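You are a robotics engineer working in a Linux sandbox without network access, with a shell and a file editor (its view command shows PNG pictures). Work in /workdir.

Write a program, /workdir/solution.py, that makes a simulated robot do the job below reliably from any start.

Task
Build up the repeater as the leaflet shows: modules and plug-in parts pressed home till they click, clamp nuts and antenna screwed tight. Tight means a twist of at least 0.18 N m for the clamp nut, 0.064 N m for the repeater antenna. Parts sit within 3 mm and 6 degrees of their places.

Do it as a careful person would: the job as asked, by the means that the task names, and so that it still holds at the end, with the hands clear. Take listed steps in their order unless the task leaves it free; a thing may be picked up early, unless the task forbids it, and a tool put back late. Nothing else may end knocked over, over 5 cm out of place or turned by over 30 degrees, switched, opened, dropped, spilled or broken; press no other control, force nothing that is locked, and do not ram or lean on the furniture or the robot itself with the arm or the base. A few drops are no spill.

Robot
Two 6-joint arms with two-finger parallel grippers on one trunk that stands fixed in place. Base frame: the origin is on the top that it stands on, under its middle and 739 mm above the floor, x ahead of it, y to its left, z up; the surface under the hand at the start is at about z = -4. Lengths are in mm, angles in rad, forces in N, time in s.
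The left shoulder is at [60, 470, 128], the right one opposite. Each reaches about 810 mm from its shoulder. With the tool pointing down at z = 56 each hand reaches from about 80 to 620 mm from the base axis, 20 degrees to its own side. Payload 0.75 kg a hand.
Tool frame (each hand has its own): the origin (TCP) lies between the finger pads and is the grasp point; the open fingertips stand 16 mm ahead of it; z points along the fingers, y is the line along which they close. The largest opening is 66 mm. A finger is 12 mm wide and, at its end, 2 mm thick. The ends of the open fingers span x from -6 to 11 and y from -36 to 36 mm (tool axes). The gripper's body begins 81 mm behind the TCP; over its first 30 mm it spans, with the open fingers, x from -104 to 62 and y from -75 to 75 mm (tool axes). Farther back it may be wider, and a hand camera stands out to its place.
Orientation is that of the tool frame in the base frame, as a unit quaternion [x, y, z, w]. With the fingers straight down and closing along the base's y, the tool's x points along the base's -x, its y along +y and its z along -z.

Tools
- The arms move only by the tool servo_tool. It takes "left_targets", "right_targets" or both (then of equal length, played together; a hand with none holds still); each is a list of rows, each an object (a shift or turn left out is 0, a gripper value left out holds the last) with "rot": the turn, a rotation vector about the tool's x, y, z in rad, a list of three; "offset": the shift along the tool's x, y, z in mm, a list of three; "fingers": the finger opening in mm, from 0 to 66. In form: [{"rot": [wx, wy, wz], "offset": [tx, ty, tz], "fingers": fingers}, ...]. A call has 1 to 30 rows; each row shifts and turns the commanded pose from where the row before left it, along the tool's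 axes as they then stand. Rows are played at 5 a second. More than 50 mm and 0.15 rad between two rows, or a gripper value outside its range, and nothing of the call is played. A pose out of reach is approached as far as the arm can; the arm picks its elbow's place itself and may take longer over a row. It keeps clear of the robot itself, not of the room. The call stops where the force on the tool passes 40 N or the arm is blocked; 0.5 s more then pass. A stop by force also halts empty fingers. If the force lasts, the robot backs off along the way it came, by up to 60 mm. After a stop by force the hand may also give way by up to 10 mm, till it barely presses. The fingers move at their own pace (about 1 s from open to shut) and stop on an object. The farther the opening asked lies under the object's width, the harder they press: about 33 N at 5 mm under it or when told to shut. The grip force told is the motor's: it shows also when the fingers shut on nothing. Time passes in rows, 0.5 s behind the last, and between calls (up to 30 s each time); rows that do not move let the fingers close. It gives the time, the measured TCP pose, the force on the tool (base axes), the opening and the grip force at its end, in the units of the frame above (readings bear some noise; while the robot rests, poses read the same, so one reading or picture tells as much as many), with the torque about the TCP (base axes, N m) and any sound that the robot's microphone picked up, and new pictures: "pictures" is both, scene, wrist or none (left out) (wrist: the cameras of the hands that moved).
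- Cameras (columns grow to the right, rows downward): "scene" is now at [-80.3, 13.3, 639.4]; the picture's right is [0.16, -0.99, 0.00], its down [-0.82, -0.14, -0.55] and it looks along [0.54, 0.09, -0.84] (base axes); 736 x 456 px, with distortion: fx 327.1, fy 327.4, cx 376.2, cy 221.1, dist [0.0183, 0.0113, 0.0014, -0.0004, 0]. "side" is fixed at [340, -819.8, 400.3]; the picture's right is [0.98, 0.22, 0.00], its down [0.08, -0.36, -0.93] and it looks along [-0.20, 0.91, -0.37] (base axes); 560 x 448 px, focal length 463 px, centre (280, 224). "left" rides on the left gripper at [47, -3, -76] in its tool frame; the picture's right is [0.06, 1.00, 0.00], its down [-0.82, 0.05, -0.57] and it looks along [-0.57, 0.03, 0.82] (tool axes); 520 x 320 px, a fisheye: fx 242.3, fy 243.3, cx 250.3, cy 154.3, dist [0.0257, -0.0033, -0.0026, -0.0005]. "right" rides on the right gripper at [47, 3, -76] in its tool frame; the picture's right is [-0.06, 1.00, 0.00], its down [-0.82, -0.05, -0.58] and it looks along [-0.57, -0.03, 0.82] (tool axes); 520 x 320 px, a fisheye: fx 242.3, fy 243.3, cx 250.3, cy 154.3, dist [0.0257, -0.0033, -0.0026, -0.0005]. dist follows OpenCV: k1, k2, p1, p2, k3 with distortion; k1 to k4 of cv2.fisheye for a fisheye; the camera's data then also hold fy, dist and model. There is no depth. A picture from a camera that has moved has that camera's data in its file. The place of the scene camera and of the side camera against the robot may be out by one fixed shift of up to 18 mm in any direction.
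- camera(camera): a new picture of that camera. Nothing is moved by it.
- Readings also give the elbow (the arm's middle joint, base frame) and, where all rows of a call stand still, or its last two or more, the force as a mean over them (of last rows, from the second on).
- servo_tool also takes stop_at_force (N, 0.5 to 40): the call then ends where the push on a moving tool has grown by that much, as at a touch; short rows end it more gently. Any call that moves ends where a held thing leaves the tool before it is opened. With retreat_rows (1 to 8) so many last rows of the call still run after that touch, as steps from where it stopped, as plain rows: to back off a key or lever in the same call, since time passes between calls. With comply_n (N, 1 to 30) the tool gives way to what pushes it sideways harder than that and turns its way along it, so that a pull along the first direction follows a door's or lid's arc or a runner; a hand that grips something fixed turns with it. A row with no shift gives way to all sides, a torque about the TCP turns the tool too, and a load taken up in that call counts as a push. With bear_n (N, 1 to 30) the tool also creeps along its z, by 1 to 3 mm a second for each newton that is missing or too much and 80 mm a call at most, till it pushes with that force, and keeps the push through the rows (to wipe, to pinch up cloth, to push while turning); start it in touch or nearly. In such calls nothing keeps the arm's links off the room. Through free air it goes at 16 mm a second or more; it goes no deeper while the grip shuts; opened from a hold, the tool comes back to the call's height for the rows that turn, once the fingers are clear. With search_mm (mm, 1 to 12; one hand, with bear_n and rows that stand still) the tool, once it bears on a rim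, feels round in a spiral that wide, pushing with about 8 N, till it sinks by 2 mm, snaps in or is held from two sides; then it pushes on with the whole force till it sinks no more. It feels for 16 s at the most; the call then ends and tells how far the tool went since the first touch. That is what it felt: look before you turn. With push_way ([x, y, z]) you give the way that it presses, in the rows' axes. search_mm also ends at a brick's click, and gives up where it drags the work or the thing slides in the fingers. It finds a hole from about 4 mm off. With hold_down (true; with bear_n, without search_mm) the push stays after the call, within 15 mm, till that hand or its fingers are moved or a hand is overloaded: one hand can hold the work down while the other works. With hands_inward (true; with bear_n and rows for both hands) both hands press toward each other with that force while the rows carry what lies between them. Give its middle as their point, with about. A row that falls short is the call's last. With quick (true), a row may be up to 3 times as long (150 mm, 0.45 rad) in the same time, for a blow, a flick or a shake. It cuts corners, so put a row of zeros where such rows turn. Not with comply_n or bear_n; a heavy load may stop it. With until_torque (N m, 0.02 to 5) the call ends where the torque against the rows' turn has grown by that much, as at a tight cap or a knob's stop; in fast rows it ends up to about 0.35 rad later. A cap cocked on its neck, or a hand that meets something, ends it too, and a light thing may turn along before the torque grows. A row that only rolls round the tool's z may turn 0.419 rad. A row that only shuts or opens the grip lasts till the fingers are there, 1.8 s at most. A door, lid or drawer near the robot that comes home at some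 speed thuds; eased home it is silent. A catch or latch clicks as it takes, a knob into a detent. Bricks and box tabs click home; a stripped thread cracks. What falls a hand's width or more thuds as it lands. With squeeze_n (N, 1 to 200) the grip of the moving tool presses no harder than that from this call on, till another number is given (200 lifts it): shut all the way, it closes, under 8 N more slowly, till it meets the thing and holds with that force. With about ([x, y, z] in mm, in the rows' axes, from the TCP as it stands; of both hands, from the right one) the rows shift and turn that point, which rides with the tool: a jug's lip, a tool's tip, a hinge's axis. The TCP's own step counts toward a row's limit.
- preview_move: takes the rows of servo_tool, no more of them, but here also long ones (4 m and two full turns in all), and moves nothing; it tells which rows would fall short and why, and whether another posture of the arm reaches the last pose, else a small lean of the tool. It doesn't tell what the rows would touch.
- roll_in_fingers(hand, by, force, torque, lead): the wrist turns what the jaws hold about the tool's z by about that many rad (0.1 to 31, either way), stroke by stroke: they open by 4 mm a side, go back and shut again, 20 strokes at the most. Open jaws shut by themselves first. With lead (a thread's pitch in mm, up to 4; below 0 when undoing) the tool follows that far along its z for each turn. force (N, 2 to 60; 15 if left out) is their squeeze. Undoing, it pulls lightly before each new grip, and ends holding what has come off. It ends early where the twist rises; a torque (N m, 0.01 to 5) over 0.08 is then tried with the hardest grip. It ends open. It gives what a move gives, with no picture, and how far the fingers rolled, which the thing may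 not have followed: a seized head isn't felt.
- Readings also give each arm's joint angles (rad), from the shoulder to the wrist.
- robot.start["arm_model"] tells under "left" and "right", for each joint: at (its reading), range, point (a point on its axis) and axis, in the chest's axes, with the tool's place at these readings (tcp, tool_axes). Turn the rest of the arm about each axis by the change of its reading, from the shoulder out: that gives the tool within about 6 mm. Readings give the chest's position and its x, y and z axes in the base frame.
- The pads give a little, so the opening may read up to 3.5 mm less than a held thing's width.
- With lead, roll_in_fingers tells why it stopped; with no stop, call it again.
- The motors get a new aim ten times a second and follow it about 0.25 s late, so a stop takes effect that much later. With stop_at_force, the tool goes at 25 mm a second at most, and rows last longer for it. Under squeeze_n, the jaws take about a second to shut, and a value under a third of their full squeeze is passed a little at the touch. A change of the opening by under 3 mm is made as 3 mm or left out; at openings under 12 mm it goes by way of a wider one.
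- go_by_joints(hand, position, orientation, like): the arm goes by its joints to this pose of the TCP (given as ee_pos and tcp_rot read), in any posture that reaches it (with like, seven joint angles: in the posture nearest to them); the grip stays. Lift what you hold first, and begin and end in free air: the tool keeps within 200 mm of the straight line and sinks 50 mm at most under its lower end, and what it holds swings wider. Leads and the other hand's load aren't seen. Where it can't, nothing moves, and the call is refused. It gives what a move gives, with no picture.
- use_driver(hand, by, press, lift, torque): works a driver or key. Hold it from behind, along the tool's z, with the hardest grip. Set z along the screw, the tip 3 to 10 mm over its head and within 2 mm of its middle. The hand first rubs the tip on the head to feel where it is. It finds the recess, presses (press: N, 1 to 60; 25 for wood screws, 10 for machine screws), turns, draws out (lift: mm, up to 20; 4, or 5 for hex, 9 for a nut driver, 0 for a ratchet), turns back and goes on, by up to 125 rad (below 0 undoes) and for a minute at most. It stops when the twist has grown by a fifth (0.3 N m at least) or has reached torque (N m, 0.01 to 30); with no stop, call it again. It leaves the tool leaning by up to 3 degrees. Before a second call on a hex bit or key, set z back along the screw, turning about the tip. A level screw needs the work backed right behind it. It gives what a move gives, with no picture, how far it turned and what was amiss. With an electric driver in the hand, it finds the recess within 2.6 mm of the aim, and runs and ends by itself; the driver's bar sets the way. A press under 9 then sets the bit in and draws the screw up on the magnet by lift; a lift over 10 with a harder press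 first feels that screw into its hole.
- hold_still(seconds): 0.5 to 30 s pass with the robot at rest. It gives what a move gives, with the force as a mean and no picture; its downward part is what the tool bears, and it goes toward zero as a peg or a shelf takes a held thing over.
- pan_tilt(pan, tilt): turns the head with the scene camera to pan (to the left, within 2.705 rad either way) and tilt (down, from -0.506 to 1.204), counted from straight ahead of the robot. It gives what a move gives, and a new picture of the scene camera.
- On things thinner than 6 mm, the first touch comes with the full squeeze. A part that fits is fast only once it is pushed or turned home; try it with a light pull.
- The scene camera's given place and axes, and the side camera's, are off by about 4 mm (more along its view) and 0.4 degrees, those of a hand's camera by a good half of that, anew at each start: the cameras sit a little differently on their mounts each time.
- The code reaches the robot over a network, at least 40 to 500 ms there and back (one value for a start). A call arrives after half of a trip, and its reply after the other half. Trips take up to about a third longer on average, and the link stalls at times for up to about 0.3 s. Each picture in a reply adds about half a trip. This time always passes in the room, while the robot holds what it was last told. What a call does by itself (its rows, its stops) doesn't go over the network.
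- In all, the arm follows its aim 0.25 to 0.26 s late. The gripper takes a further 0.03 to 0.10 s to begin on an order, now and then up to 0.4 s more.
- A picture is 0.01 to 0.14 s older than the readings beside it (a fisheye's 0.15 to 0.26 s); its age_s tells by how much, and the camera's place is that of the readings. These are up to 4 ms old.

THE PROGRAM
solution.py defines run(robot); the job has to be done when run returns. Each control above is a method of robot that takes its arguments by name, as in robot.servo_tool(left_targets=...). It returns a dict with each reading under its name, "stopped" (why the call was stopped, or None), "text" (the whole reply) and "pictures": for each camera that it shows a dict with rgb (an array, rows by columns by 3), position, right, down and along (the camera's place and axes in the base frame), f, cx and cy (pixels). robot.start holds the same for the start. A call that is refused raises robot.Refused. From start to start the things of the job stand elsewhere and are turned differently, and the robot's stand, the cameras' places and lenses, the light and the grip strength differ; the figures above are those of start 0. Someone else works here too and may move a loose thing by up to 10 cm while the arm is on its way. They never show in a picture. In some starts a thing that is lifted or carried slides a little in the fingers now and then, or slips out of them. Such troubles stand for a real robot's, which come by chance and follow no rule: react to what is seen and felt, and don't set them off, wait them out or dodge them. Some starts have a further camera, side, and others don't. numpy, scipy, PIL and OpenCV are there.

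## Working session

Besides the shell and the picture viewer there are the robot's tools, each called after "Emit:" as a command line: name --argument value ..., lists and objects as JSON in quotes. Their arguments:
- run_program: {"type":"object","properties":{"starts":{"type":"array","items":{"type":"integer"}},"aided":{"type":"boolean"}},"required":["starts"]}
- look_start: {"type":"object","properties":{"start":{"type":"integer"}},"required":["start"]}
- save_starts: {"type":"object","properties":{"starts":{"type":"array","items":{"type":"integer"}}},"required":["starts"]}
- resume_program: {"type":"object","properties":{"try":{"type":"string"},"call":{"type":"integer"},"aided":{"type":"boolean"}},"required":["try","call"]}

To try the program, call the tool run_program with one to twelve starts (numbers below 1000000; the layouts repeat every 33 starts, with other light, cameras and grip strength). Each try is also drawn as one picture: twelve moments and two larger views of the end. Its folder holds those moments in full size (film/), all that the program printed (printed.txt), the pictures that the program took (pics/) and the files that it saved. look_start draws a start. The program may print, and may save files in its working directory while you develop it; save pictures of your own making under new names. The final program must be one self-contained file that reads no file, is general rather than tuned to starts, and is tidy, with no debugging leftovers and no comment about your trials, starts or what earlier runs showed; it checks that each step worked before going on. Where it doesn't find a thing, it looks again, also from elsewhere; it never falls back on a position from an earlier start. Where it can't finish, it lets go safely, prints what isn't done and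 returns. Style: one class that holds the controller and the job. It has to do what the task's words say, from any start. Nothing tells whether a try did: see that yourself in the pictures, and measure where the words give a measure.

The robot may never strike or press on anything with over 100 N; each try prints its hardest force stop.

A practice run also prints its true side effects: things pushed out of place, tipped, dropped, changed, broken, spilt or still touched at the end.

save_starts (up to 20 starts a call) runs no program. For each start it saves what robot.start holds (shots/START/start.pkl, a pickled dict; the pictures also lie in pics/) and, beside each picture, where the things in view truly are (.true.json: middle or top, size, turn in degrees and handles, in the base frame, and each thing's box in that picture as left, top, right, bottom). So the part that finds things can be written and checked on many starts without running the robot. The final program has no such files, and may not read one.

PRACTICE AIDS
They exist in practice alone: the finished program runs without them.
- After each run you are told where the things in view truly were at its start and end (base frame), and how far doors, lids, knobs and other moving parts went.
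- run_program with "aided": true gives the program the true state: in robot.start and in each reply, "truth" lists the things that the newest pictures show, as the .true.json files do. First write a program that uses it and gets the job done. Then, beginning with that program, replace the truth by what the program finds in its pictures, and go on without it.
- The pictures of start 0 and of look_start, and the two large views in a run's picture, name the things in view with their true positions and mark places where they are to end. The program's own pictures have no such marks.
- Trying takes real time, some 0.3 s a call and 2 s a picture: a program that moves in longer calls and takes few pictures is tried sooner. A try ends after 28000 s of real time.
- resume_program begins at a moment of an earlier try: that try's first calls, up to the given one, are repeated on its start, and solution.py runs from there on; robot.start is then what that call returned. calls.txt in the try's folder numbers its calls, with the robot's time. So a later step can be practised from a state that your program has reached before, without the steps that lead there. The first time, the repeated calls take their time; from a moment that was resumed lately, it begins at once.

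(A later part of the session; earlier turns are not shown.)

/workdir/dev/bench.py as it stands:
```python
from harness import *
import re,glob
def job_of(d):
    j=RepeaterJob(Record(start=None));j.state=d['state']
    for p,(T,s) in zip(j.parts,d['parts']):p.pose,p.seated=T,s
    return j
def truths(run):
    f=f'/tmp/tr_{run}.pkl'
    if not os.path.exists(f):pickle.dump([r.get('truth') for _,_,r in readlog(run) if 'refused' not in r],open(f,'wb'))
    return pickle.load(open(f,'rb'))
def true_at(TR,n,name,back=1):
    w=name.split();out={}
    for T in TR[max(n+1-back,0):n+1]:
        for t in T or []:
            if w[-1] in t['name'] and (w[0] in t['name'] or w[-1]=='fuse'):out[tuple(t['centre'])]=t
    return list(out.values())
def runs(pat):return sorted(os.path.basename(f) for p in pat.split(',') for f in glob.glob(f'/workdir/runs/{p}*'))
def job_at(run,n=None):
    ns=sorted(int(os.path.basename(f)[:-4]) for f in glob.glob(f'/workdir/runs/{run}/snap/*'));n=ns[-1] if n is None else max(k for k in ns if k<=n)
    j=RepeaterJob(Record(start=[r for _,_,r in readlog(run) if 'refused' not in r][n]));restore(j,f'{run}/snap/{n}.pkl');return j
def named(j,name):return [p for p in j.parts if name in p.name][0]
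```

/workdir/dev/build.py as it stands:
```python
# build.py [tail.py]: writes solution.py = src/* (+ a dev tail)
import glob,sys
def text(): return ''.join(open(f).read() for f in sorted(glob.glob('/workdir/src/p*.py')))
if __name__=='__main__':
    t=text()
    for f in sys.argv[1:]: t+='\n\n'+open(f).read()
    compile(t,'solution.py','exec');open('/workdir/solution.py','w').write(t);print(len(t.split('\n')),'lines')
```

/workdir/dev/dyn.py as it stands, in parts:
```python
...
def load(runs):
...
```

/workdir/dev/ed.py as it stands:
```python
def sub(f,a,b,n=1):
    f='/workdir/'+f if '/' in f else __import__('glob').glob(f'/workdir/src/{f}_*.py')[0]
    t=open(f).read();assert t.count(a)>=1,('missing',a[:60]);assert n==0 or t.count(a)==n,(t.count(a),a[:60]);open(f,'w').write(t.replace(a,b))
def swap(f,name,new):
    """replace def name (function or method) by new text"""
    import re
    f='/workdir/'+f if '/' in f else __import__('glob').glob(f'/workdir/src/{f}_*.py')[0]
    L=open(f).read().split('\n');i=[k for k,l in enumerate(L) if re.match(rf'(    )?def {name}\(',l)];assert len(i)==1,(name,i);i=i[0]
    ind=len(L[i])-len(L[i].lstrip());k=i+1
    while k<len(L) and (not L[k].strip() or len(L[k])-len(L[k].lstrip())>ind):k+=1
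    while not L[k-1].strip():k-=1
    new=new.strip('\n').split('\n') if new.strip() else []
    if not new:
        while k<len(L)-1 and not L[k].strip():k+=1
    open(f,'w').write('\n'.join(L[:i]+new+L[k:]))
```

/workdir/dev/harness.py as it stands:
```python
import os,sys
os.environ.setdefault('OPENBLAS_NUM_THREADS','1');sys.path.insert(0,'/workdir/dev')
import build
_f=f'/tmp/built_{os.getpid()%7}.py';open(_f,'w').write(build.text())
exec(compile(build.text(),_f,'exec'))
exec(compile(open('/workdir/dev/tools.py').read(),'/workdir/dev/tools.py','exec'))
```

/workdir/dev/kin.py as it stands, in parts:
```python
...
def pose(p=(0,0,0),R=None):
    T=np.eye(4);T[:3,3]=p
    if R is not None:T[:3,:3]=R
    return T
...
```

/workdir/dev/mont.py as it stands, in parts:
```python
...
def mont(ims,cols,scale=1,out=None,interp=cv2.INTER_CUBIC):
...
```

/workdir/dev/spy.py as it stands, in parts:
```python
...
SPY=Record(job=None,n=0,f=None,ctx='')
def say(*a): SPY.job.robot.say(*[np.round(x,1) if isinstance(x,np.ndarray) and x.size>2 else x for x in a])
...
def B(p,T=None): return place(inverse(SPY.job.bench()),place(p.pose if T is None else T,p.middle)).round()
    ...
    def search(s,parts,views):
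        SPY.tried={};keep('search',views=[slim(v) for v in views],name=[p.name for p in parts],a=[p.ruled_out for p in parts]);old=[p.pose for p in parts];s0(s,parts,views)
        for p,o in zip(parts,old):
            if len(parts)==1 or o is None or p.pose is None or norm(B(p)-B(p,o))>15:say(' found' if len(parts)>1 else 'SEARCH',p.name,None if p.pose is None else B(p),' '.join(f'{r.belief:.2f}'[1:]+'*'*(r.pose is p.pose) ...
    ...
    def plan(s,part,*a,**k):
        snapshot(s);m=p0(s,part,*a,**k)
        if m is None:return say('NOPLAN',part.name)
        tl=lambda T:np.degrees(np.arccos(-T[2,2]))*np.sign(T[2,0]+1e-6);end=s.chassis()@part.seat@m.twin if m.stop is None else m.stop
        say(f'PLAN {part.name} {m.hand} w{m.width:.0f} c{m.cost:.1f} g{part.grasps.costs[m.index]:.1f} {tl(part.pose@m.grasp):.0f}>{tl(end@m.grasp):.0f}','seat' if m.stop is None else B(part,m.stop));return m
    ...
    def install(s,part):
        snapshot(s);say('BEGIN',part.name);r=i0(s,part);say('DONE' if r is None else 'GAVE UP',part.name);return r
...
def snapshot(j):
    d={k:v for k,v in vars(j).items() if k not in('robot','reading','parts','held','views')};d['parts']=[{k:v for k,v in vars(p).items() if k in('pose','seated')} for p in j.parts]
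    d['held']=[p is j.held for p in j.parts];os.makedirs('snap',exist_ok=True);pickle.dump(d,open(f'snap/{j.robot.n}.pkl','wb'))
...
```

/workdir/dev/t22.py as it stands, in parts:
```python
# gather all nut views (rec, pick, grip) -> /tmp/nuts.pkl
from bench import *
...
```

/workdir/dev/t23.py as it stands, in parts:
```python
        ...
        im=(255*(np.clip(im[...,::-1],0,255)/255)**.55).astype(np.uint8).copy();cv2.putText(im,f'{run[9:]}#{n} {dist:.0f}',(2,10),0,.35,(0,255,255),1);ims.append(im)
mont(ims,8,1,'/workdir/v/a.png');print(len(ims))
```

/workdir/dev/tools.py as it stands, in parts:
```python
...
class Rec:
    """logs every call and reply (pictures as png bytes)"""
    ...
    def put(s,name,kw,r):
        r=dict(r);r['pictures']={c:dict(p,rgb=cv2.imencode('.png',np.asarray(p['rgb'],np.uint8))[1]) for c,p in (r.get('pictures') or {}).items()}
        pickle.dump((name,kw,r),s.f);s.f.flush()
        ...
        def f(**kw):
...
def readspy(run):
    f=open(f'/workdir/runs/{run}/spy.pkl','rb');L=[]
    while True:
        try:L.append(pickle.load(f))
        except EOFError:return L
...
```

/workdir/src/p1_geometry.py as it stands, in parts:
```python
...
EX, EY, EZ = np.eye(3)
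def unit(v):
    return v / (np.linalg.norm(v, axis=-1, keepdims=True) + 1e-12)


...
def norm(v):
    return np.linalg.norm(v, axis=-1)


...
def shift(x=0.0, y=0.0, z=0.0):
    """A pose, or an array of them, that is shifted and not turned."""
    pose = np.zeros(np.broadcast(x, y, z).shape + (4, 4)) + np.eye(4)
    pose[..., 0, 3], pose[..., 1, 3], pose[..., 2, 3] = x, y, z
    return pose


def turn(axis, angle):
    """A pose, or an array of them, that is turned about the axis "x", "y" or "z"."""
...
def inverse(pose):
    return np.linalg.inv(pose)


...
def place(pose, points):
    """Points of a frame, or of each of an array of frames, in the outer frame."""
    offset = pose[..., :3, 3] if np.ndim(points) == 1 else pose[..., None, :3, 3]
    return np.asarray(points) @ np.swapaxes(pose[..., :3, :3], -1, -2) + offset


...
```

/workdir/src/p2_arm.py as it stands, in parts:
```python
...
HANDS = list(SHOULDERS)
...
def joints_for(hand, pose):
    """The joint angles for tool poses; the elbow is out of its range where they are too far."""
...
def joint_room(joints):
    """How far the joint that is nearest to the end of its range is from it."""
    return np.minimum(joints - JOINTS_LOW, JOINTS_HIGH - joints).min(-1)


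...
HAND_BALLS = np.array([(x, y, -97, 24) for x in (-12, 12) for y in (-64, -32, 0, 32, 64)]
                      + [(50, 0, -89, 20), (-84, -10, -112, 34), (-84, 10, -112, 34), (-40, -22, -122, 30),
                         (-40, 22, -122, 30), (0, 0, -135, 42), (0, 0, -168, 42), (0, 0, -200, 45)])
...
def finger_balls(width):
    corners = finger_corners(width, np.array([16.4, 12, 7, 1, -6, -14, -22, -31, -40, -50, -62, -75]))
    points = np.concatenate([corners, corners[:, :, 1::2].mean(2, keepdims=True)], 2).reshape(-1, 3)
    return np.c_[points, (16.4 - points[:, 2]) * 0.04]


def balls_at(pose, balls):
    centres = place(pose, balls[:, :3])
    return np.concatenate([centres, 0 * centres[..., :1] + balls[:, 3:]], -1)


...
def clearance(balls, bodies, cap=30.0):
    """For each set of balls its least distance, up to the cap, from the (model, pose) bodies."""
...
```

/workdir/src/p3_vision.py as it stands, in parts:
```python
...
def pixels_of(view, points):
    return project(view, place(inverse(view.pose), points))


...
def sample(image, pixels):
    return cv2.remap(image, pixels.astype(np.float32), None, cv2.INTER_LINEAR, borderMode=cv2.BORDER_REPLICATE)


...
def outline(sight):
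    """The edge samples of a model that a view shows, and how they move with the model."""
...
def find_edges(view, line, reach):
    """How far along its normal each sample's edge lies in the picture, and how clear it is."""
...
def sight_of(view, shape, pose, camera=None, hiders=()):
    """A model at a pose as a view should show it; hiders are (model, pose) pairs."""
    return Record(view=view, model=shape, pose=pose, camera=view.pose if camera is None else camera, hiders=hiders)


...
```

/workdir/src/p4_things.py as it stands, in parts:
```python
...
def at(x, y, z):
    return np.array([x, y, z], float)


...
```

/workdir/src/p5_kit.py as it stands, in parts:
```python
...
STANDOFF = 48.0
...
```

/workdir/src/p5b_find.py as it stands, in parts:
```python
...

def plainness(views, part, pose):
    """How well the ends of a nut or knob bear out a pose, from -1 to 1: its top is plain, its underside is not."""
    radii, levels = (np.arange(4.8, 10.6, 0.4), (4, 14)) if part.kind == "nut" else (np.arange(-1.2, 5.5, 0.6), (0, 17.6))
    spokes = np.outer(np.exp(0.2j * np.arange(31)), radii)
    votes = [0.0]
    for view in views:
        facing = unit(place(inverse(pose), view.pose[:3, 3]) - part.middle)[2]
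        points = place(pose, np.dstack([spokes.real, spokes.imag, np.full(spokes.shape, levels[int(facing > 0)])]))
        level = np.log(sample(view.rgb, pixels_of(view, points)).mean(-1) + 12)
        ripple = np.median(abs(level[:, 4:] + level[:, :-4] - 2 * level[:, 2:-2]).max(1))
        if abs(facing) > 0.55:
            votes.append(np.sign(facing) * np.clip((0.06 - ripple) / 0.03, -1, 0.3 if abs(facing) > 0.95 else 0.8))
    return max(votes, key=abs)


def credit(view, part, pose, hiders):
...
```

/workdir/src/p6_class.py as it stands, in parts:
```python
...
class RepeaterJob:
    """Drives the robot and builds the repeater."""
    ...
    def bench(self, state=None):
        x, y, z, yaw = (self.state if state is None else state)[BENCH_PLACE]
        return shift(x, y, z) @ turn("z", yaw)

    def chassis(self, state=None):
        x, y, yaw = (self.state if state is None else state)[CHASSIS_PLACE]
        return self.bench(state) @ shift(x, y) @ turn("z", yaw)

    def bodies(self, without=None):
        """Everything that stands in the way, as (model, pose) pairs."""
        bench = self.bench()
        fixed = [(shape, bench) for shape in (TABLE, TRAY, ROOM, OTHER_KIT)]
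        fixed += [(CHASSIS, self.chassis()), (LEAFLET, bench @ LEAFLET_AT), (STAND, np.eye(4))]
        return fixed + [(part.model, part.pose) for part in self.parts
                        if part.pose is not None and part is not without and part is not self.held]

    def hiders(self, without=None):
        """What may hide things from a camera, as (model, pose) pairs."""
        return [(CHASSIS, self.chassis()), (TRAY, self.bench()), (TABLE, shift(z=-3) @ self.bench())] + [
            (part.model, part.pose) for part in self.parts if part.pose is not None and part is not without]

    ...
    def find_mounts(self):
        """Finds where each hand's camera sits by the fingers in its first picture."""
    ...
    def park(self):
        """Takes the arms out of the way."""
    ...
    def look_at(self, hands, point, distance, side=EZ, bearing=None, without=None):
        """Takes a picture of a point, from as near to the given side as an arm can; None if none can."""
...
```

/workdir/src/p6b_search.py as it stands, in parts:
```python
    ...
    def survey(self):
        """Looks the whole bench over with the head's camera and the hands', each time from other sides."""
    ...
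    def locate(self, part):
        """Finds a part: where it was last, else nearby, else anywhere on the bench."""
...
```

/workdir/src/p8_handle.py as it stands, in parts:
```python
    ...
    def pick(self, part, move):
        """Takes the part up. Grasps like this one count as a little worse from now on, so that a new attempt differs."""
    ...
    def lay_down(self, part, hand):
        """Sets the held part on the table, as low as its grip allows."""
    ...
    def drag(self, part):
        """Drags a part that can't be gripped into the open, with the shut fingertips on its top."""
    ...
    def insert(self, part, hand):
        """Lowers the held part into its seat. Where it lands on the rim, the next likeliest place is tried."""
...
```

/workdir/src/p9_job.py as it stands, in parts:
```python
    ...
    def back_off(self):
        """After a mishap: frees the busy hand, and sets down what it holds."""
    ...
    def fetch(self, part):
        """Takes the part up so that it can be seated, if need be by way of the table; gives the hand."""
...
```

```bash
cd /workdir/dev && cat > why.py <<'EOF'
# why.py RUN[:n] name ... : why no grasp
from bench import *
for a in sys.argv[1:]:
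    run,name,*n=a.split(':');j=job_at(runs('*'+run)[-1] if '_' not in run else run,int(n[0]) if n else None);p=named(j,name)
    if not n:
        for o in j.parts:
            if o is p:break
            o.pose,o.seated=j.chassis()@o.seat,True
    names=['table','tray','room','kit','chassis','leaflet','stand']+[o.name for o in j.parts if o.pose is not None and o is not p];bodies=j.bodies(p)
    T=(p.pose@p.twins[:,None]@p.grasps.poses).reshape(-1,4,4);W=np.tile(p.grasps.widths,len(p.twins));ok=T[:,2,2]<-.3;T,W=T[ok],W[ok];rows=[]
    print(a,(inverse(j.bench())@p.pose)[:3].round(1).tolist())
    for h in HANDS:
        q=joints_for(h,np.array([T,T@shift(z=-STANDOFF),shift(z=p.lift)@T]));sl=joint_room(q).min(0)
        for k in np.flatnonzero(sl>-.1):
            fb=balls_at(T[k],finger_balls(W[k]+12))
            if fb[:,2].min()<j.bench()[2,3]:continue
            hr=[clearance(balls_at(T[k],HAND_BALLS),[b]) for b in bodies];fr=[clearance(fb,[b]) for b in bodies[1:]];f6=clearance(balls_at(T[k],finger_balls(W[k]+6)),bodies[1:])
            rows.append((min(min(hr)-3,min(fr),100*sl[k]),f'  {h} w{W[k]:.0f} lean {np.degrees(np.arccos(-T[k,2,2])):.0f} slack {sl[k]:.2f} hand {min(hr):.1f} {names[np.argmin(hr)]} fingers {min(fr):.1f}/{f6:.1f} {names[1+np.argmin(fr)]}'))
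    for _,s in sorted(rows)[::-1][:3]:print(s)
EOF
python why.py 140:rear 142:orange 142:rear 136:purple 137:rear; python - <<'EOF'
from bench import *
TR=truths('018_start157');j=job_at('018_start157')
for t in true_at(TR,len(TR)-1,'white link',999):print(place(inverse(j.bench()),np.array(t['centre'])),t['tilt'])
EOF
```

```text
140:rear [[0.8, -0.0, -0.6, 122.0], [0.6, 0.0, 0.8, 97.5], [-0.0, -1.0, 0.0, 6.3]]
  right w26 lean 15 slack 0.15 hand -6.2 right clamp nut fingers -6.6/-7.0 right clamp nut
  right w26 lean 15 slack 0.15 hand -6.2 right clamp nut fingers -6.6/-7.0 right clamp nut
  right w26 lean 15 slack 0.19 hand -6.3 right clamp nut fingers -7.4/-7.0 clamp bar
142:orange [[-0.9, -0.0, 0.4, 48.6], [-0.4, 0.0, -0.9, 113.0], [0.0, -1.0, -0.0, 6.1]]
  left w20 lean 15 slack 0.17 hand 2.8 clamp bar fingers -9.3/-6.6 control module
  left w20 lean 15 slack 0.17 hand 2.8 clamp bar fingers -9.3/-6.6 control module
  left w20 lean 15 slack 0.18 hand 3.6 clamp bar fingers -9.5/-6.8 control module
142:rear [[-0.4, 0.0, -0.9, 252.6], [0.9, 0.0, -0.4, 225.3], [-0.0, -1.0, -0.0, 6.4]]
  right w28 lean 30 slack 0.03 hand 20.1 leaflet fingers -3.6/-0.9 leaflet
  right w28 lean 30 slack 0.03 hand 20.1 leaflet fingers -3.6/-0.9 leaflet
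  right w28 lean 30 slack 0.03 hand 19.1 leaflet fingers -4.0/-1.2 leaflet
136:purple [[0.6, 0.0, 0.8, 86.9], [-0.8, 0.0, 0.6, 96.7], [-0.0, -1.0, 0.0, 5.4]]
  left w20 lean 15 slack 0.01 hand -7.2 right clamp nut fingers -6.7/-8.7 transmitter module
  left w20 lean 15 slack 0.01 hand -7.2 right clamp nut fingers -6.7/-8.7 transmitter module
  left w20 lean 15 slack -0.07 hand -7.3 right clamp nut fingers -6.0/-6.8 clamp bar
137:rear [[0.9, 0.0, 0.4, 158.6], [-0.4, -0.0, 0.9, 66.7], [0.0, -1.0, -0.0, 6.1]]
  right w28 lean 15 slack 0.56 hand 15.5 right clamp nut fingers -1.0/-1.0 tray
  right w28 lean 15 slack 0.56 hand 15.5 right clamp nut fingers -1.0/-1.0 tray
  right w28 lean 15 slack 0.40 hand 14.8 right clamp nut fingers -1.4/-1.4 tray
[  84.71 -279.31    5.85] 90
```

```bash
cd /workdir && cat > dev/x4.py <<'EOF'
def experiments(j):
    P={p.kind:p for p in j.parts}
    def drags():
        for p in (P['bar'],P['module'],P['link'],P['fuse']):
            say('BEGIN drag',p.name);j.locate(p);a=B(p);j.drag(p);b=B(p);j.locate(p);print('drag',p.name,a,b,B(p))
    def knob():
        p=P['knob'];flip=shift(z=8.8)@turn('x',np.pi)@shift(z=-8.8);say('BEGIN knobtest')
        j.locate(p);p.pose=p.pose@flip;m=j.plan(p);j.pick(p,m);j.put(p,m.hand,m.stop);T=p.pose;j.locate(p)
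        for s in(1,-1):j.look_at(HANDS,place(p.pose,p.middle),130,s*T[:3,2]+.7*EZ,without=p);say('KNOBVIEW',s)
        if p.pose[:3,2]@T[:3,2]<0:p.pose=p.pose@flip
        j.lay_down(p,j.fetch(p));j.locate(p)
        for a in (0,2.1,4.2):j.look_at(HANDS,place(p.pose,p.middle),130,at(np.cos(a),np.sin(a),1.4),without=p);say('KNOBVIEW')
    def lay(p):
        say('BEGIN lay',p.name);j.locate(p);j.lay_down(p,j.fetch(p))
    for f in(drags,knob,lambda:lay(P['key']),lambda:lay(P['antenna'])):
        try:f()
        except Exception:
            print(traceback.format_exc()[-200:]);say('CRASH',traceback.format_exc())
            try:j.back_off()
            except Exception:say('CRASH',traceback.format_exc())
def run(robot):
    robot=Rec(robot);j=SPY.job=RepeaterJob(robot)
    j.find_mounts();j.search(j.parts,j.survey());experiments(j);snapshot(j)
    for p in j.parts[-2:]:
        try:j.locate(p);j.plan(p)
        except Exception:print(traceback.format_exc()[-200:])
    j.install(j.parts[-1]);j.park()
EOF
python dev/build.py dev/spy.py dev/x4.py
```

```text
2048 lines
```

Emit:
run_program --starts '[165,167,177]' --aided true

```text
start 165: the program ran to its end; ended at 500 s after 174 calls; force stops 0; side effects: none; picture: runs/019_start165/film.png
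truly, at the start (base frame, mm): clamp bar middle [161.0, 145.0, 9.0], turned -85.0 degrees; power module middle [397.0, 431.0, 8.0], turned -105.0 degrees; receiver module middle [53.0, 224.0, 8.0], turned -87.0 degrees; control module middle [349.0, 658.0, 8.0], turned -66.0 degrees; transmitter module middle [250.0, 441.0, 8.0], turned 163.0 degrees; orange link plug middle [68.0, -215.0, -2.0], turned -21.0 degrees; white link plug middle [44.0, 114.0, -2.0], turned 87.0 degrees; black link plug middle [518.0, -196.0, -2.0], turned -178.0 degrees; purple channel crystal middle [196.0, -341.0, -2.0], turned 0.0 degrees; teal channel crystal middle [156.0, -282.0, -2.0], turned 41.0 degrees; pink channel crystal middle [445.0, -99.0, -2.0], turned 82.0 degrees; brown channel crystal middle [174.0, -83.0, -2.0], turned 15.0 degrees; blade fuse middle [404.0, 89.0, -3.0], turned 170.0 degrees; blade fuse middle [280.0, -305.0, -3.0], turned -114.0 degrees; plan key middle [222.0, -251.0, 23.0], turned -89.0 degrees; squelch knob middle [161.0, -22.0, 1.0], turned -41.0 degrees
truly, at the end (base frame, mm): clamp bar middle [163.0, 137.0, 9.0], turned -85.0 degrees; power module middle [397.0, 431.0, 8.0], turned -105.0 degrees; receiver module middle [53.0, 224.0, 8.0], turned -87.0 degrees; control module middle [349.0, 658.0, 8.0], turned -66.0 degrees; transmitter module middle [261.0, 423.0, 8.0], turned 165.0 degrees; orange link plug middle [68.0, -215.0, -2.0], turned -21.0 degrees; white link plug middle [44.0, 114.0, -2.0], turned 87.0 degrees; black link plug middle [479.0, -240.0, -2.0], turned -178.0 degrees; purple channel crystal middle [196.0, -341.0, -2.0], turned 0.0 degrees; teal channel crystal middle [156.0, -282.0, -2.0], turned 41.0 degrees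; pink channel crystal middle [445.0, -99.0, -2.0], turned 82.0 degrees; brown channel crystal middle [174.0, -83.0, -2.0], turned 15.0 degrees; blade fuse middle [408.0, 3.0, -3.0], turned 171.0 degrees; blade fuse middle [280.0, -305.0, -3.0], turned -114.0 degrees; plan key middle [72.0, -303.0, 1.0], turned -120.0 degrees; squelch knob middle [149.0, -20.0, 1.0], turned -39.0 degrees
drag clamp bar [  -7. -126.   17.] [  21. -116.   17.] [   5. -123.    6.]
drag transmitter module [-301.  -33.   15.] [-272.  -23.   15.] [-283.  -23.   16.]
drag black link [338. 228.   8.] [384. 189.   8.] [382. 189.   7.]
drag front fuse [ 52. 116.   5.] [142. 116.   5.] [138. 119.   5.]
t")
                                       ~~~~~~~~~~~~^~~~~~
ValueError: matmul: Input operand 1 does not have enough dimensions (has 0, gufunc core with signature (n?,k),(k,m?)->(n?,m?) requires 1)

start 167: the program ran to its end; ended at 506 s after 173 calls; force stops 0; side effects: none; picture: runs/019_start167/film.png
truly, at the start (base frame, mm): clamp bar middle [138.0, 65.0, 9.0], turned -69.0 degrees; power module middle [460.0, 347.0, 8.0], turned 83.0 degrees; receiver module middle [277.0, 296.0, 8.0], turned 93.0 degrees; control module middle [430.0, 463.0, 8.0], turned -112.0 degrees; transmitter module middle [90.0, 288.0, 8.0], turned -71.0 degrees; orange link plug middle [58.0, -295.0, -2.0], turned -95.0 degrees; white link plug middle [564.0, -263.0, -2.0], turned -170.0 degrees; black link plug middle [299.0, -399.0, -2.0], turned 11.0 degrees; purple channel crystal middle [392.0, -54.0, -2.0], turned -9.0 degrees; teal channel crystal middle [110.0, -98.0, -2.0], turned -150.0 degrees; pink channel crystal middle [471.0, -353.0, -2.0], turned 29.0 degrees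; brown channel crystal middle [26.0, -169.0, -2.0], turned -37.0 degrees; blade fuse middle [112.0, -249.0, -3.0], turned -135.0 degrees; blade fuse middle [454.0, -263.0, -3.0], turned -178.0 degrees; plan key middle [222.0, -339.0, 23.0], turned -89.0 degrees; squelch knob middle [478.0, -198.0, 1.0], turned -59.0 degrees
truly, at the end (base frame, mm): clamp bar middle [138.0, 63.0, 9.0], turned -69.0 degrees; power module middle [460.0, 347.0, 8.0], turned 83.0 degrees; receiver module middle [277.0, 296.0, 8.0], turned 93.0 degrees; control module middle [430.0, 463.0, 8.0], turned -112.0 degrees; transmitter module middle [91.0, 282.0, 8.0], turned -71.0 degrees; orange link plug middle [58.0, -295.0, -2.0], turned -95.0 degrees; white link plug middle [564.0, -263.0, -2.0], turned -170.0 degrees; black link plug middle [483.0, -409.0, -2.0], turned 10.0 degrees; purple channel crystal middle [392.0, -54.0, -2.0], turned -9.0 degrees; teal channel crystal middle [110.0, -98.0, -2.0], turned -150.0 degrees; pink channel crystal middle [471.0, -353.0, -2.0], turned 29.0 degrees; brown channel crystal middle [26.0, -169.0, -2.0], turned -37.0 degrees; blade fuse middle [137.0, -234.0, -3.0], turned -135.0 degrees; blade fuse middle [454.0, -263.0, -3.0], turned -178.0 degrees; plan key middle [49.0, -115.0, -3.0], turned -119.0 degrees; squelch knob middle [433.0, -388.0, 1.0], turned -39.0 degrees
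drag clamp bar [ -15. -147.   18.] [  13. -158.   18.] [ -12. -147.   18.]
drag transmitter module [-238. -193.   16.] [-208. -193.   16.] [-232. -192.   16.]
drag black link [449.  74.   6.] [470. 192.   6.] [465. 189.   7.]
drag front fuse [ 298. -178.    5.] [ 283. -152.    5.] [ 283. -153.    5.]
t")
                                       ~~~~~~~~~~~~^~~~~~
ValueError: matmul: Input operand 1 does not have enough dimensions (has 0, gufunc core with signature (n?,k),(k,m?)->(n?,m?) requires 1)

start 177: the program ran to its end; ended at 649 s after 215 calls; force stops 0; side effects: none; picture: runs/019_start177/film.png
truly, at the start (base frame, mm): clamp bar middle [201.0, -26.0, 13.0], turned -87.0 degrees; power module middle [163.0, 266.0, 12.0], turned 26.0 degrees; receiver module middle [353.0, 234.0, 12.0], turned -80.0 degrees; control module middle [240.0, 422.0, 12.0], turned 7.0 degrees; transmitter module middle [407.0, 371.0, 12.0], turned -12.0 degrees; orange link plug middle [460.0, -72.0, 2.0], turned -129.0 degrees; white link plug middle [500.0, -186.0, 2.0], turned 132.0 degrees; black link plug middle [437.0, 2.0, 2.0], turned 107.0 degrees; purple channel crystal middle [566.0, -303.0, 2.0], turned -122.0 degrees; teal channel crystal middle [629.0, -211.0, 2.0], turned 133.0 degrees; pink channel crystal middle [655.0, -355.0, 2.0], turned -74.0 degrees; brown channel crystal middle [118.0, -14.0, 2.0], turned 57.0 degrees; blade fuse middle [217.0, -210.0, 1.0], turned -178.0 degrees; blade fuse middle [522.0, -397.0, 1.0], turned 174.0 degrees; plan key middle [307.0, -368.0, 27.0], turned -83.0 degrees; squelch knob middle [299.0, -417.0, 5.0], turned 37.0 degrees
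truly, at the end (base frame, mm): clamp bar middle [201.0, -22.0, 13.0], turned -87.0 degrees; power module middle [163.0, 266.0, 12.0], turned 26.0 degrees; receiver module middle [353.0, 234.0, 12.0], turned -80.0 degrees; control module middle [240.0, 422.0, 12.0], turned 7.0 degrees; transmitter module middle [407.0, 378.0, 12.0], turned -12.0 degrees; orange link plug middle [460.0, -72.0, 2.0], turned -129.0 degrees; white link plug middle [500.0, -186.0, 2.0], turned 132.0 degrees; black link plug middle [447.0, 55.0, 2.0], turned 107.0 degrees; purple channel crystal middle [566.0, -303.0, 2.0], turned -122.0 degrees; teal channel crystal middle [629.0, -211.0, 2.0], turned 133.0 degrees; pink channel crystal middle [655.0, -355.0, 2.0], turned -74.0 degrees; brown channel crystal middle [118.0, -14.0, 2.0], turned 57.0 degrees; blade fuse middle [207.0, -185.0, 1.0], turned -178.0 degrees; blade fuse middle [522.0, -397.0, 1.0], turned 174.0 degrees; plan key middle [151.0, -174.0, 1.0], turned -120.0 degrees; squelch knob middle [93.0, -199.0, 6.0], turned 60.0 degrees
drag clamp bar [  38. -135.   17.] [  10. -145.   17.] [  31. -135.   16.]
drag transmitter module [-331.  117.   16.] [-361.  117.   16.] [-338.  118.   16.]
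drag black link [ 38. 102.   6.] [-18. 123.   6.] [-14. 118.   6.]
drag front fuse [ 223. -141.    5.] [ 194. -151.    5.] [ 197. -148.    5.]
```

```bash
cd /workdir && grep -A14 CRASH runs/019_start165/dbg.txt | cut -c1-150 | head -20; grep -v -E "register|found|^ |^Val|^$" runs/019_start177/dbg.txt | sed 's/  */ /g;s/\[ /[/g;s/ \]/]/g' | cut -c1-130 | grep -v -E "stroke|grip|fingers [1-9]"
```

```text
#69 268 CRASH Traceback (most recent call last):
  File "solution.py", line 2036, in experiments
    try:f()
        ~^^
  File "solution.py", line 2028, in knob
    j.locate(p);p.pose=p.pose@flip;m=j.plan(p);j.pick(p,m);j.put(p,m.hand,m.stop);T=p.pose;j.locate(p)
                                                           ~~~~~^^^^^^^^^^^^^^^^^
  File "solution.py", line 1617, in put
    self.travel(hand, joints_for(hand, shift(z=25) @ pose @ inverse(self.grip)), pictures="wrist")
                                       ~~~~~~~~~~~~^~~~~~
ValueError: matmul: Input operand 1 does not have enough dimensions (has 0, gufunc core with signature (n?,k),(k,m?)->(n?,m?) requires 1)

#70 269 CALL lay_down
#71 270  grip 0.73/34 [-0.1  1.  -1.4  0.6 -0.3  0. ]
#75 275  fingers 32 -> 31.7 off [-0.  -0.2 -0.3] moved [0. 0. 0.] 0.1
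#0 0 CALL survey
#19 80 BEGIN drag clamp bar
#22 101 inspect clamp bar right 0.94 True [38. -135. 17.] [-0. 0. 1.] [0.94]
#22 101 CALL plan_drag
#22 101 way right [-13.5 26.8 0.] [-0. 0. -1.]
#24 107 drag [-0.3 0.5 0.5] [0.6 1.2 3.3]
#25 109 drag [-0.5 0. 0.2] [-1.2 -6.1 9.3]
#26 112 drag [10.1 -4.8 0.1] [-0.9 -13.3 9.2]
#27 113 drag [-0.9 1.2 0.6] [0.1 1.7 -5.5]
#28 116 inspect clamp bar right 0.94 True [31. -135. 16.] [-0. 0.1 1.] [0.94]
#28 116 BEGIN drag transmitter module
#31 130 inspect transmitter module left 0.99 False [-332. 117. 16.] [-1. 0. -0.] [0.99]
#33 138 inspect transmitter module left 0.96 True [-331. 117. 16.] [1. -0. 0.] [0.99, 0.94]
#33 138 CALL plan_drag
#33 138 way left [-3.5 29.8 0.] [-0. 0. -1.]
#35 146 drag [-0.1 0. 0.3] [1.7 -0.7 4.]
#36 148 drag [-0.6 0.4 -0.6] [0.6 -0.6 9.]
#37 150 drag [-1. -5.7 -0.5] [5. -4.4 4.9]
#38 152 drag [0.2 1.3 0.6] [1.2 0.3 -6.7]
#39 155 inspect transmitter module left 0.57 False [-361. 126. 16.] [1. -0. 0.] [0.57]
#41 164 inspect transmitter module left 0.92 True [-338. 118. 16.] [1. -0. 0.] [0.99, 0.88]
#41 164 BEGIN drag black link
#45 183 inspect black link right 0.83 True [38. 102. 6.] [0. -1. -0.] [0.83]
#45 183 CALL plan_drag
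#45 183 way left [13.7 58.4 0.] [-0.2 0. -1.]
#50 208 drag [-1.8 -0.4 0.3] [0.4 -0.7 2.1]
#51 209 drag [-1.5 -1.2 0.1] [1. -2.8 10.2]
#52 214 drag [-7.2 -9.3 0.2] [7.3 -11. 6.5]
#53 215 drag [1.8 0.3 0.8] [1.4 -2.4 -4.8]
#54 219 inspect black link left 0.80 True [-14. 118. 6.] [0. -1. -0.] [0.8]
#54 219 BEGIN drag front fuse
#57 236 inspect front fuse right 0.91 True [223. -141. 5.] [-0. -1. -0.] [0.91]
#57 236 CALL plan_drag
#57 236 way right [-13.5 26.8 0.] [-0. 0. -1.]
#59 242 drag [0.4 -1.1 -0.2] [-1.1 1.2 4.5]
#60 244 drag [-0.1 -1.7 0.4] [-1. -1. 15.5]
#61 246 drag [4.5 -4.4 0.4] [-0.1 -8.2 11.4]
#62 248 drag [-0.3 -0.3 -0.6] [0.2 0.8 -6.2]
#63 251 inspect front fuse right 0.88 True [197. -148. 5.] [0. -1. 0.] [0.88]
#63 251 BEGIN knobtest
#64 255 inspect squelch knob right 0.91 False [438. -84. 7.] [-0. 0. 1.] [0.91]
#65 259 inspect squelch knob right 0.82 False [438. -83. 7.] [0. 0. 1.] [0.91, 0.67]
#67 268 inspect squelch knob right 0.85 False [438. -83. 7.] [0. 0. 1.] [0.91, 0.67, 0.89]
#69 278 inspect squelch knob right 0.78 True [438. -84. 8.] [0. 0. 1.] [0.74, 0.82, 0.75]
#69 278 PLAN squelch knob right w20 c10.1 g0.0 -1>0 [120. -240. 9.]
#70 283 pick 0.79/29 [0.8 -0.4 1.1 0.4 0. 1.4]
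#73 289 fingers 0 -> 18.7 off [0.1 0.3 0.6] moved [-1.2 0.3 -1.] 33.0
#81 309 inspect squelch knob right 0.88 False [120. -239. 7.] [0. -0. 1.] [0.88]
#83 317 inspect squelch knob right 0.93 True [120. -239. 7.] [0. -0. 1.] [0.89, 0.94]
#84 322 KNOBVIEW 1
#85 328 KNOBVIEW -1
#85 328 PLAN squelch knob right w20 c5.9 g0.3 37>-52 [200. -260. 10.]
#86 333 pick 0.84/18 [0.9 0.6 -0.5 0. -0. 0.8]
#89 339 fingers 0 -> 18.3 off [-0.8 -0.3 -0.4] moved [-0. 0.4 0.2] 32.9
#92 350 SLID 0.80/26 [0.3 2.2 4.5 -7.6 -0. -0.]
#97 358 PLAN squelch knob right w20 c0.7 g0.0 -38>52 seat
#99 370 pick 0.92/30 [2.7 1.7 -7.9 0.5 -0.3 0.]
#102 376 fingers 0 -> 18.3 off [-0.5 -0.1 0.2] moved [0. 0. 0.] 32.7
#103 378 CALL lay_down
#110 394 inspect squelch knob right 0.85 False [198. -264. 9.] [0. -1. 0.] [0.85]
#112 403 inspect squelch knob right 0.84 True [196. -264. 10.] [-0. -1. 0.] [0.8, 0.85]
#113 408 KNOBVIEW
#114 412 KNOBVIEW
#116 420 KNOBVIEW
#116 420 BEGIN lay plan key
#117 426 inspect plan key right 0.93 True [390. -71. 30.] [-0. 0. 1.] [0.93]
#117 426 PLAN plan key right w18 c0.0 g0.0 2>0 seat
#118 429 pick 0.94/16 [0.3 0.9 -0.5 0.1 -0.1 -0.5]
#121 435 fingers 0 -> 16.8 off [0.3 0.6 0.6] moved [0. -0.1 -1.3] 33.1
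#122 437 CALL lay_down
#124 446 SLID 0.58/36 [0.1 0.8 0.1 1.3 -0.1 -0.]
#129 454 BEGIN lay antenna
#131 464 inspect antenna right 0.82 True [390. 89. 48.] [-0. -0. 1.] [0.84]
#131 464 PLAN antenna right w12 c0.1 g0.0 -15>-15 seat
#133 473 pick 0.86/36 [0.2 0.4 -0.9 -0. 0. -0.]
#136 478 fingers 0 -> 12.5 off [-0.3 -0. 0.3] moved [-0. 1. -0.4] 32.8
#137 481 CALL lay_down
#144 499 inspect plan key right 0.82 True [179. -202. 3.] [0. -1. -0.] [0.82]
#144 499 PLAN plan key right w18 c2.3 g0.6 -30>60 seat
#145 505 inspect antenna right 0.84 True [475. -159. 8.] [0. -1. -0.] [0.84]
#145 505 PLAN antenna right w12 c1.5 g0.0 -45>45 seat
#145 505 BEGIN antenna
#146 507 inspect antenna right 0.84 True [475. -159. 8.] [-0. -1. -0.] [0.84]
#146 507 PLAN antenna right w12 c1.4 g0.0 -45>45 seat
#147 514 pick 0.73/44 [-0.3 -0.9 1.2 -1. 0.3 0.]
#150 519 fingers 0 -> 12.5 off [0.2 -0.5 -0.5] moved [0. 0. -0.1] 32.9
#153 531 SLID 0.63/42 [-0. 0.1 0.6 -0.1 0.1 0.]
#157 538 miss [-0.6 1.7 9.6 -0.2 -0.3 0.6] [-1.2 -0.9 11.]
#162 546 miss [0. -0. 5.4 0.7 0.3 0.1] [-2.4 -2.6 7.6]
#166 553 check_seat 0.80/44 [-0.3 0.5 3.5 0.5 0.3 -0.2]
#188 606 servo_tool: stopped in row 8 (right hand): the torque grew by the amount | stopped in row 8 (right hand): the torque grew
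#194 615 servo_tool: stopped in row 3 (right hand): the torque grew by the amount | stopped in row 3 (right hand): the torque grew
#213 641 check_seat 0.84/35 [-0.3 0.3 1.5 -0.3 0.1 -67.2]
#213 641 DONE antenna
```

```bash
cd /workdir && cat > dev/cr.py <<'EOF'
# cr.py cols size mm RUN:regex:from:to[:tags] : crops round the fitted part in logged views ("+" after mm draws the fit)
from bench import *
ims=[];size=int(sys.argv[2]);dr=sys.argv[3].endswith('+');mm=float(sys.argv[3].rstrip('+'))
for a in sys.argv[4:]:
    run,pat,lo,hi,*tags=a.split(':');run=runs('*'+run)[-1] if '_' not in run else run
    for tag,n,d in readspy(run):
        if tag!='search' and int(lo)<=n<=int(hi) and re.search(pat,d['name']) and (not tags or tag in tags[0]):
            j=job_of(d);p=named(j,d['name']);v=fat(d['view']);c=place(d['out'],p.middle);h=mm/2*242/norm(v.pose[:3,3]-c);sc=size/2/h
            px=pixels_of(v,c[None])[0];M=np.array([[sc,0,size/2-sc*px[0]],[0,sc,size/2-sc*px[1]]])
            im=cv2.warpAffine(v.rgb,M,(size,size),flags=cv2.INTER_CUBIC);im=(255*(np.clip(im[...,::-1],0,255)/255)**.65).astype(np.uint8).copy()
            if dr:
                l=outline(sight_of(v,p.model,d['out'],hiders=() if tag=='grip' else j.hiders(p)))
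                if len(l.pixels):
                    g,cl=find_edges(v,l,np.full(len(l.pixels),2.5))
                    for q,gg,cc in zip(l.pixels@M[:,:2].T+M[:,2],g,cl):cv2.circle(im,(int(q[0]*4),int(q[1]*4)),4,(0,255,0) if cc>.5 and abs(gg)<1.2 else (0,255,255) if cc>.5 else (0,0,255),-1,cv2.LINE_AA,2)
            t=f'{run[9:]}#{n} {tag}';cv2.putText(im,t,(2,10),0,.38,(0,0,0),2);cv2.putText(im,t,(2,10),0,.38,(0,255,255),1);ims.append(im)
mont(ims,int(sys.argv[1]),1,'/workdir/v/a.png');print(len(ims))
EOF
cd dev; python cr.py 8 170 50 177:knob:60:116 165:knob:0:70:rec 167:knob:0:70:rec; grep PLAN.squ ../runs/019_start16*/dbg.txt
```

```text
21
../runs/019_start165/dbg.txt:#61 243 PLAN squelch knob left w20 c0.1 g0.0 0>0 seat
../runs/019_start167/dbg.txt:#66 268 PLAN squelch knob right w20 c0.4 g0.3 -15>-15 seat
```

View /workdir/v/a.png

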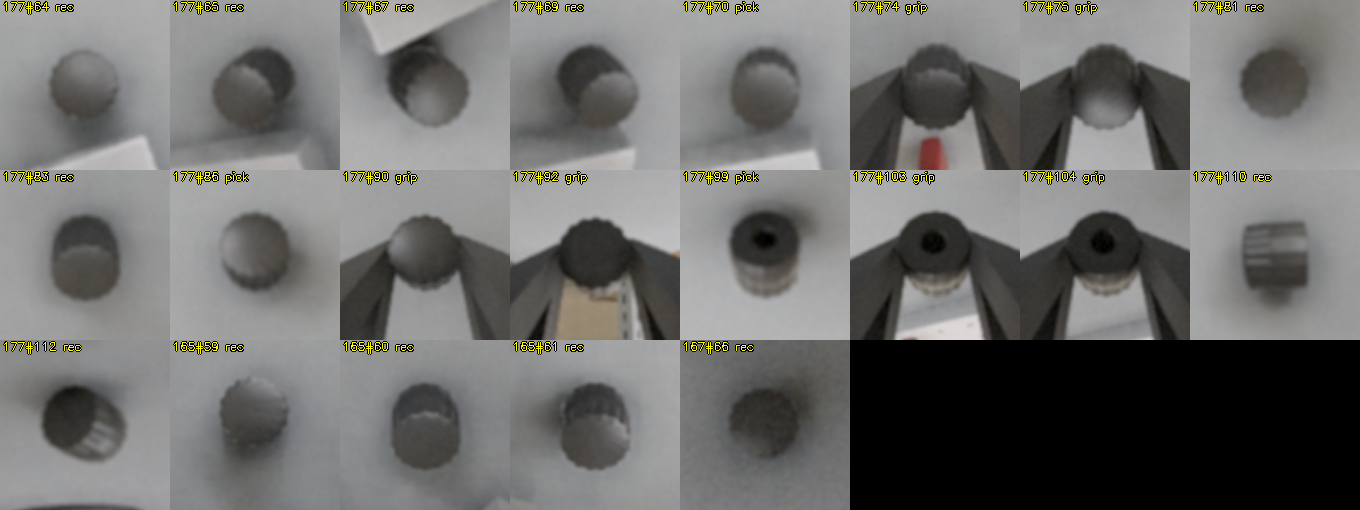

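```bash
cd /workdir && python - <<'EOF'
import sys;sys.path.insert(0,'/workdir/dev')
from ed import *
swap('p5b','plainness','''
def plainness(views, part, pose):
    """How well the ends of a nut or knob bear out a pose, from -1 to 1: the top is plain, the underside is not."""
    nutlike, votes = part.kind == "nut", [0.0]
    radii, levels, limit = (np.arange(4.8, 10.6, 0.4), (4, 14), 0.055) if nutlike else (np.arange(-6, 7, 3), (0, 17.6), 0.55)
    spokes = np.outer(np.exp(np.arange(32) * np.pi / 16 * 1j), radii)
    for view in views:
        facing = unit(place(inverse(pose), view.pose[:3, 3]) - part.middle)[2]
        points = place(pose, np.dstack([spokes.real, spokes.imag, np.full(spokes.shape, levels[int(facing > 0)])]))
        level = np.log(sample(view.rgb, pixels_of(view, points)).reshape(8, 4, -1, 3).mean((1, 3)) + 8)
        ripple = np.median((level[:, 4:] + level[:, :-4] - 2 * level[:, 2:-2]).max(1))
        if abs(facing) > 0.55:
            votes.append(np.sign(facing) * np.clip(2 - 2 * ripple / limit, -1, 0.3 if nutlike and abs(facing) > 0.95 else 0.8))
    return max(votes, key=abs)
''')
EOF
cat > dev/t24.py <<'EOF'
from bench import *
N=pickle.load(open('/tmp/nuts.pkl','rb'))+[(r,t,n,d) for r in runs('019') for t,n,d in readspy(r) if t!='search' and 'knob' in d['name']]
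import inspect as I,harness
src=I.getsource(plainness).replace('        if abs(facing) > 0.55:','        return facing,ripple\n        if 0:');exec(src)
for kind in('nut','knob'):
    res=[]
    for run,tag,n,d in N:
        if kind not in d['name'] or tag=='check_seat' or (kind=='nut' and tag=='grip'):continue
        j=job_of(d);p=named(j,d['name']);v=fat(d['view']);P=d['out']
        f,r=plainness([v],p,P)
        if abs(f)>.55:res.append((round(float(r),3),f'{run[9:]}#{n}'))
    res.sort();print(kind,len(res),res[:2],res[-12:])
EOF
cd dev; python t24.py; python cr.py 2 560 330 177:bar:0:30 165:bar:0:30
```

```text
nut 42 [(0.002, '142#33'), (0.003, '137#35')] [(0.012, '107#173'), (0.012, '143#35'), (0.014, '0#206'), (0.015, '108#294'), (0.016, '102#216'), (0.016, '2#266'), (0.019, '102#319'), (0.022, '107#305'), (0.086, '140#55'), (0.105, '107#289'), (0.123, '107#290'), (0.187, '139#35')]
knob 61 [(-0.823, '108#700'), (-0.527, '108#696')] [(0.151, '165#59'), (0.162, '167#66'), (0.168, '107#677'), (0.169, '136#74'), (0.184, '157#78'), (0.199, '138#46'), (0.205, '177#70'), (0.252, '165#65'), (0.254, '177#69'), (2.024, '177#104'), (2.049, '177#103'), (2.125, '177#99')]
4
```

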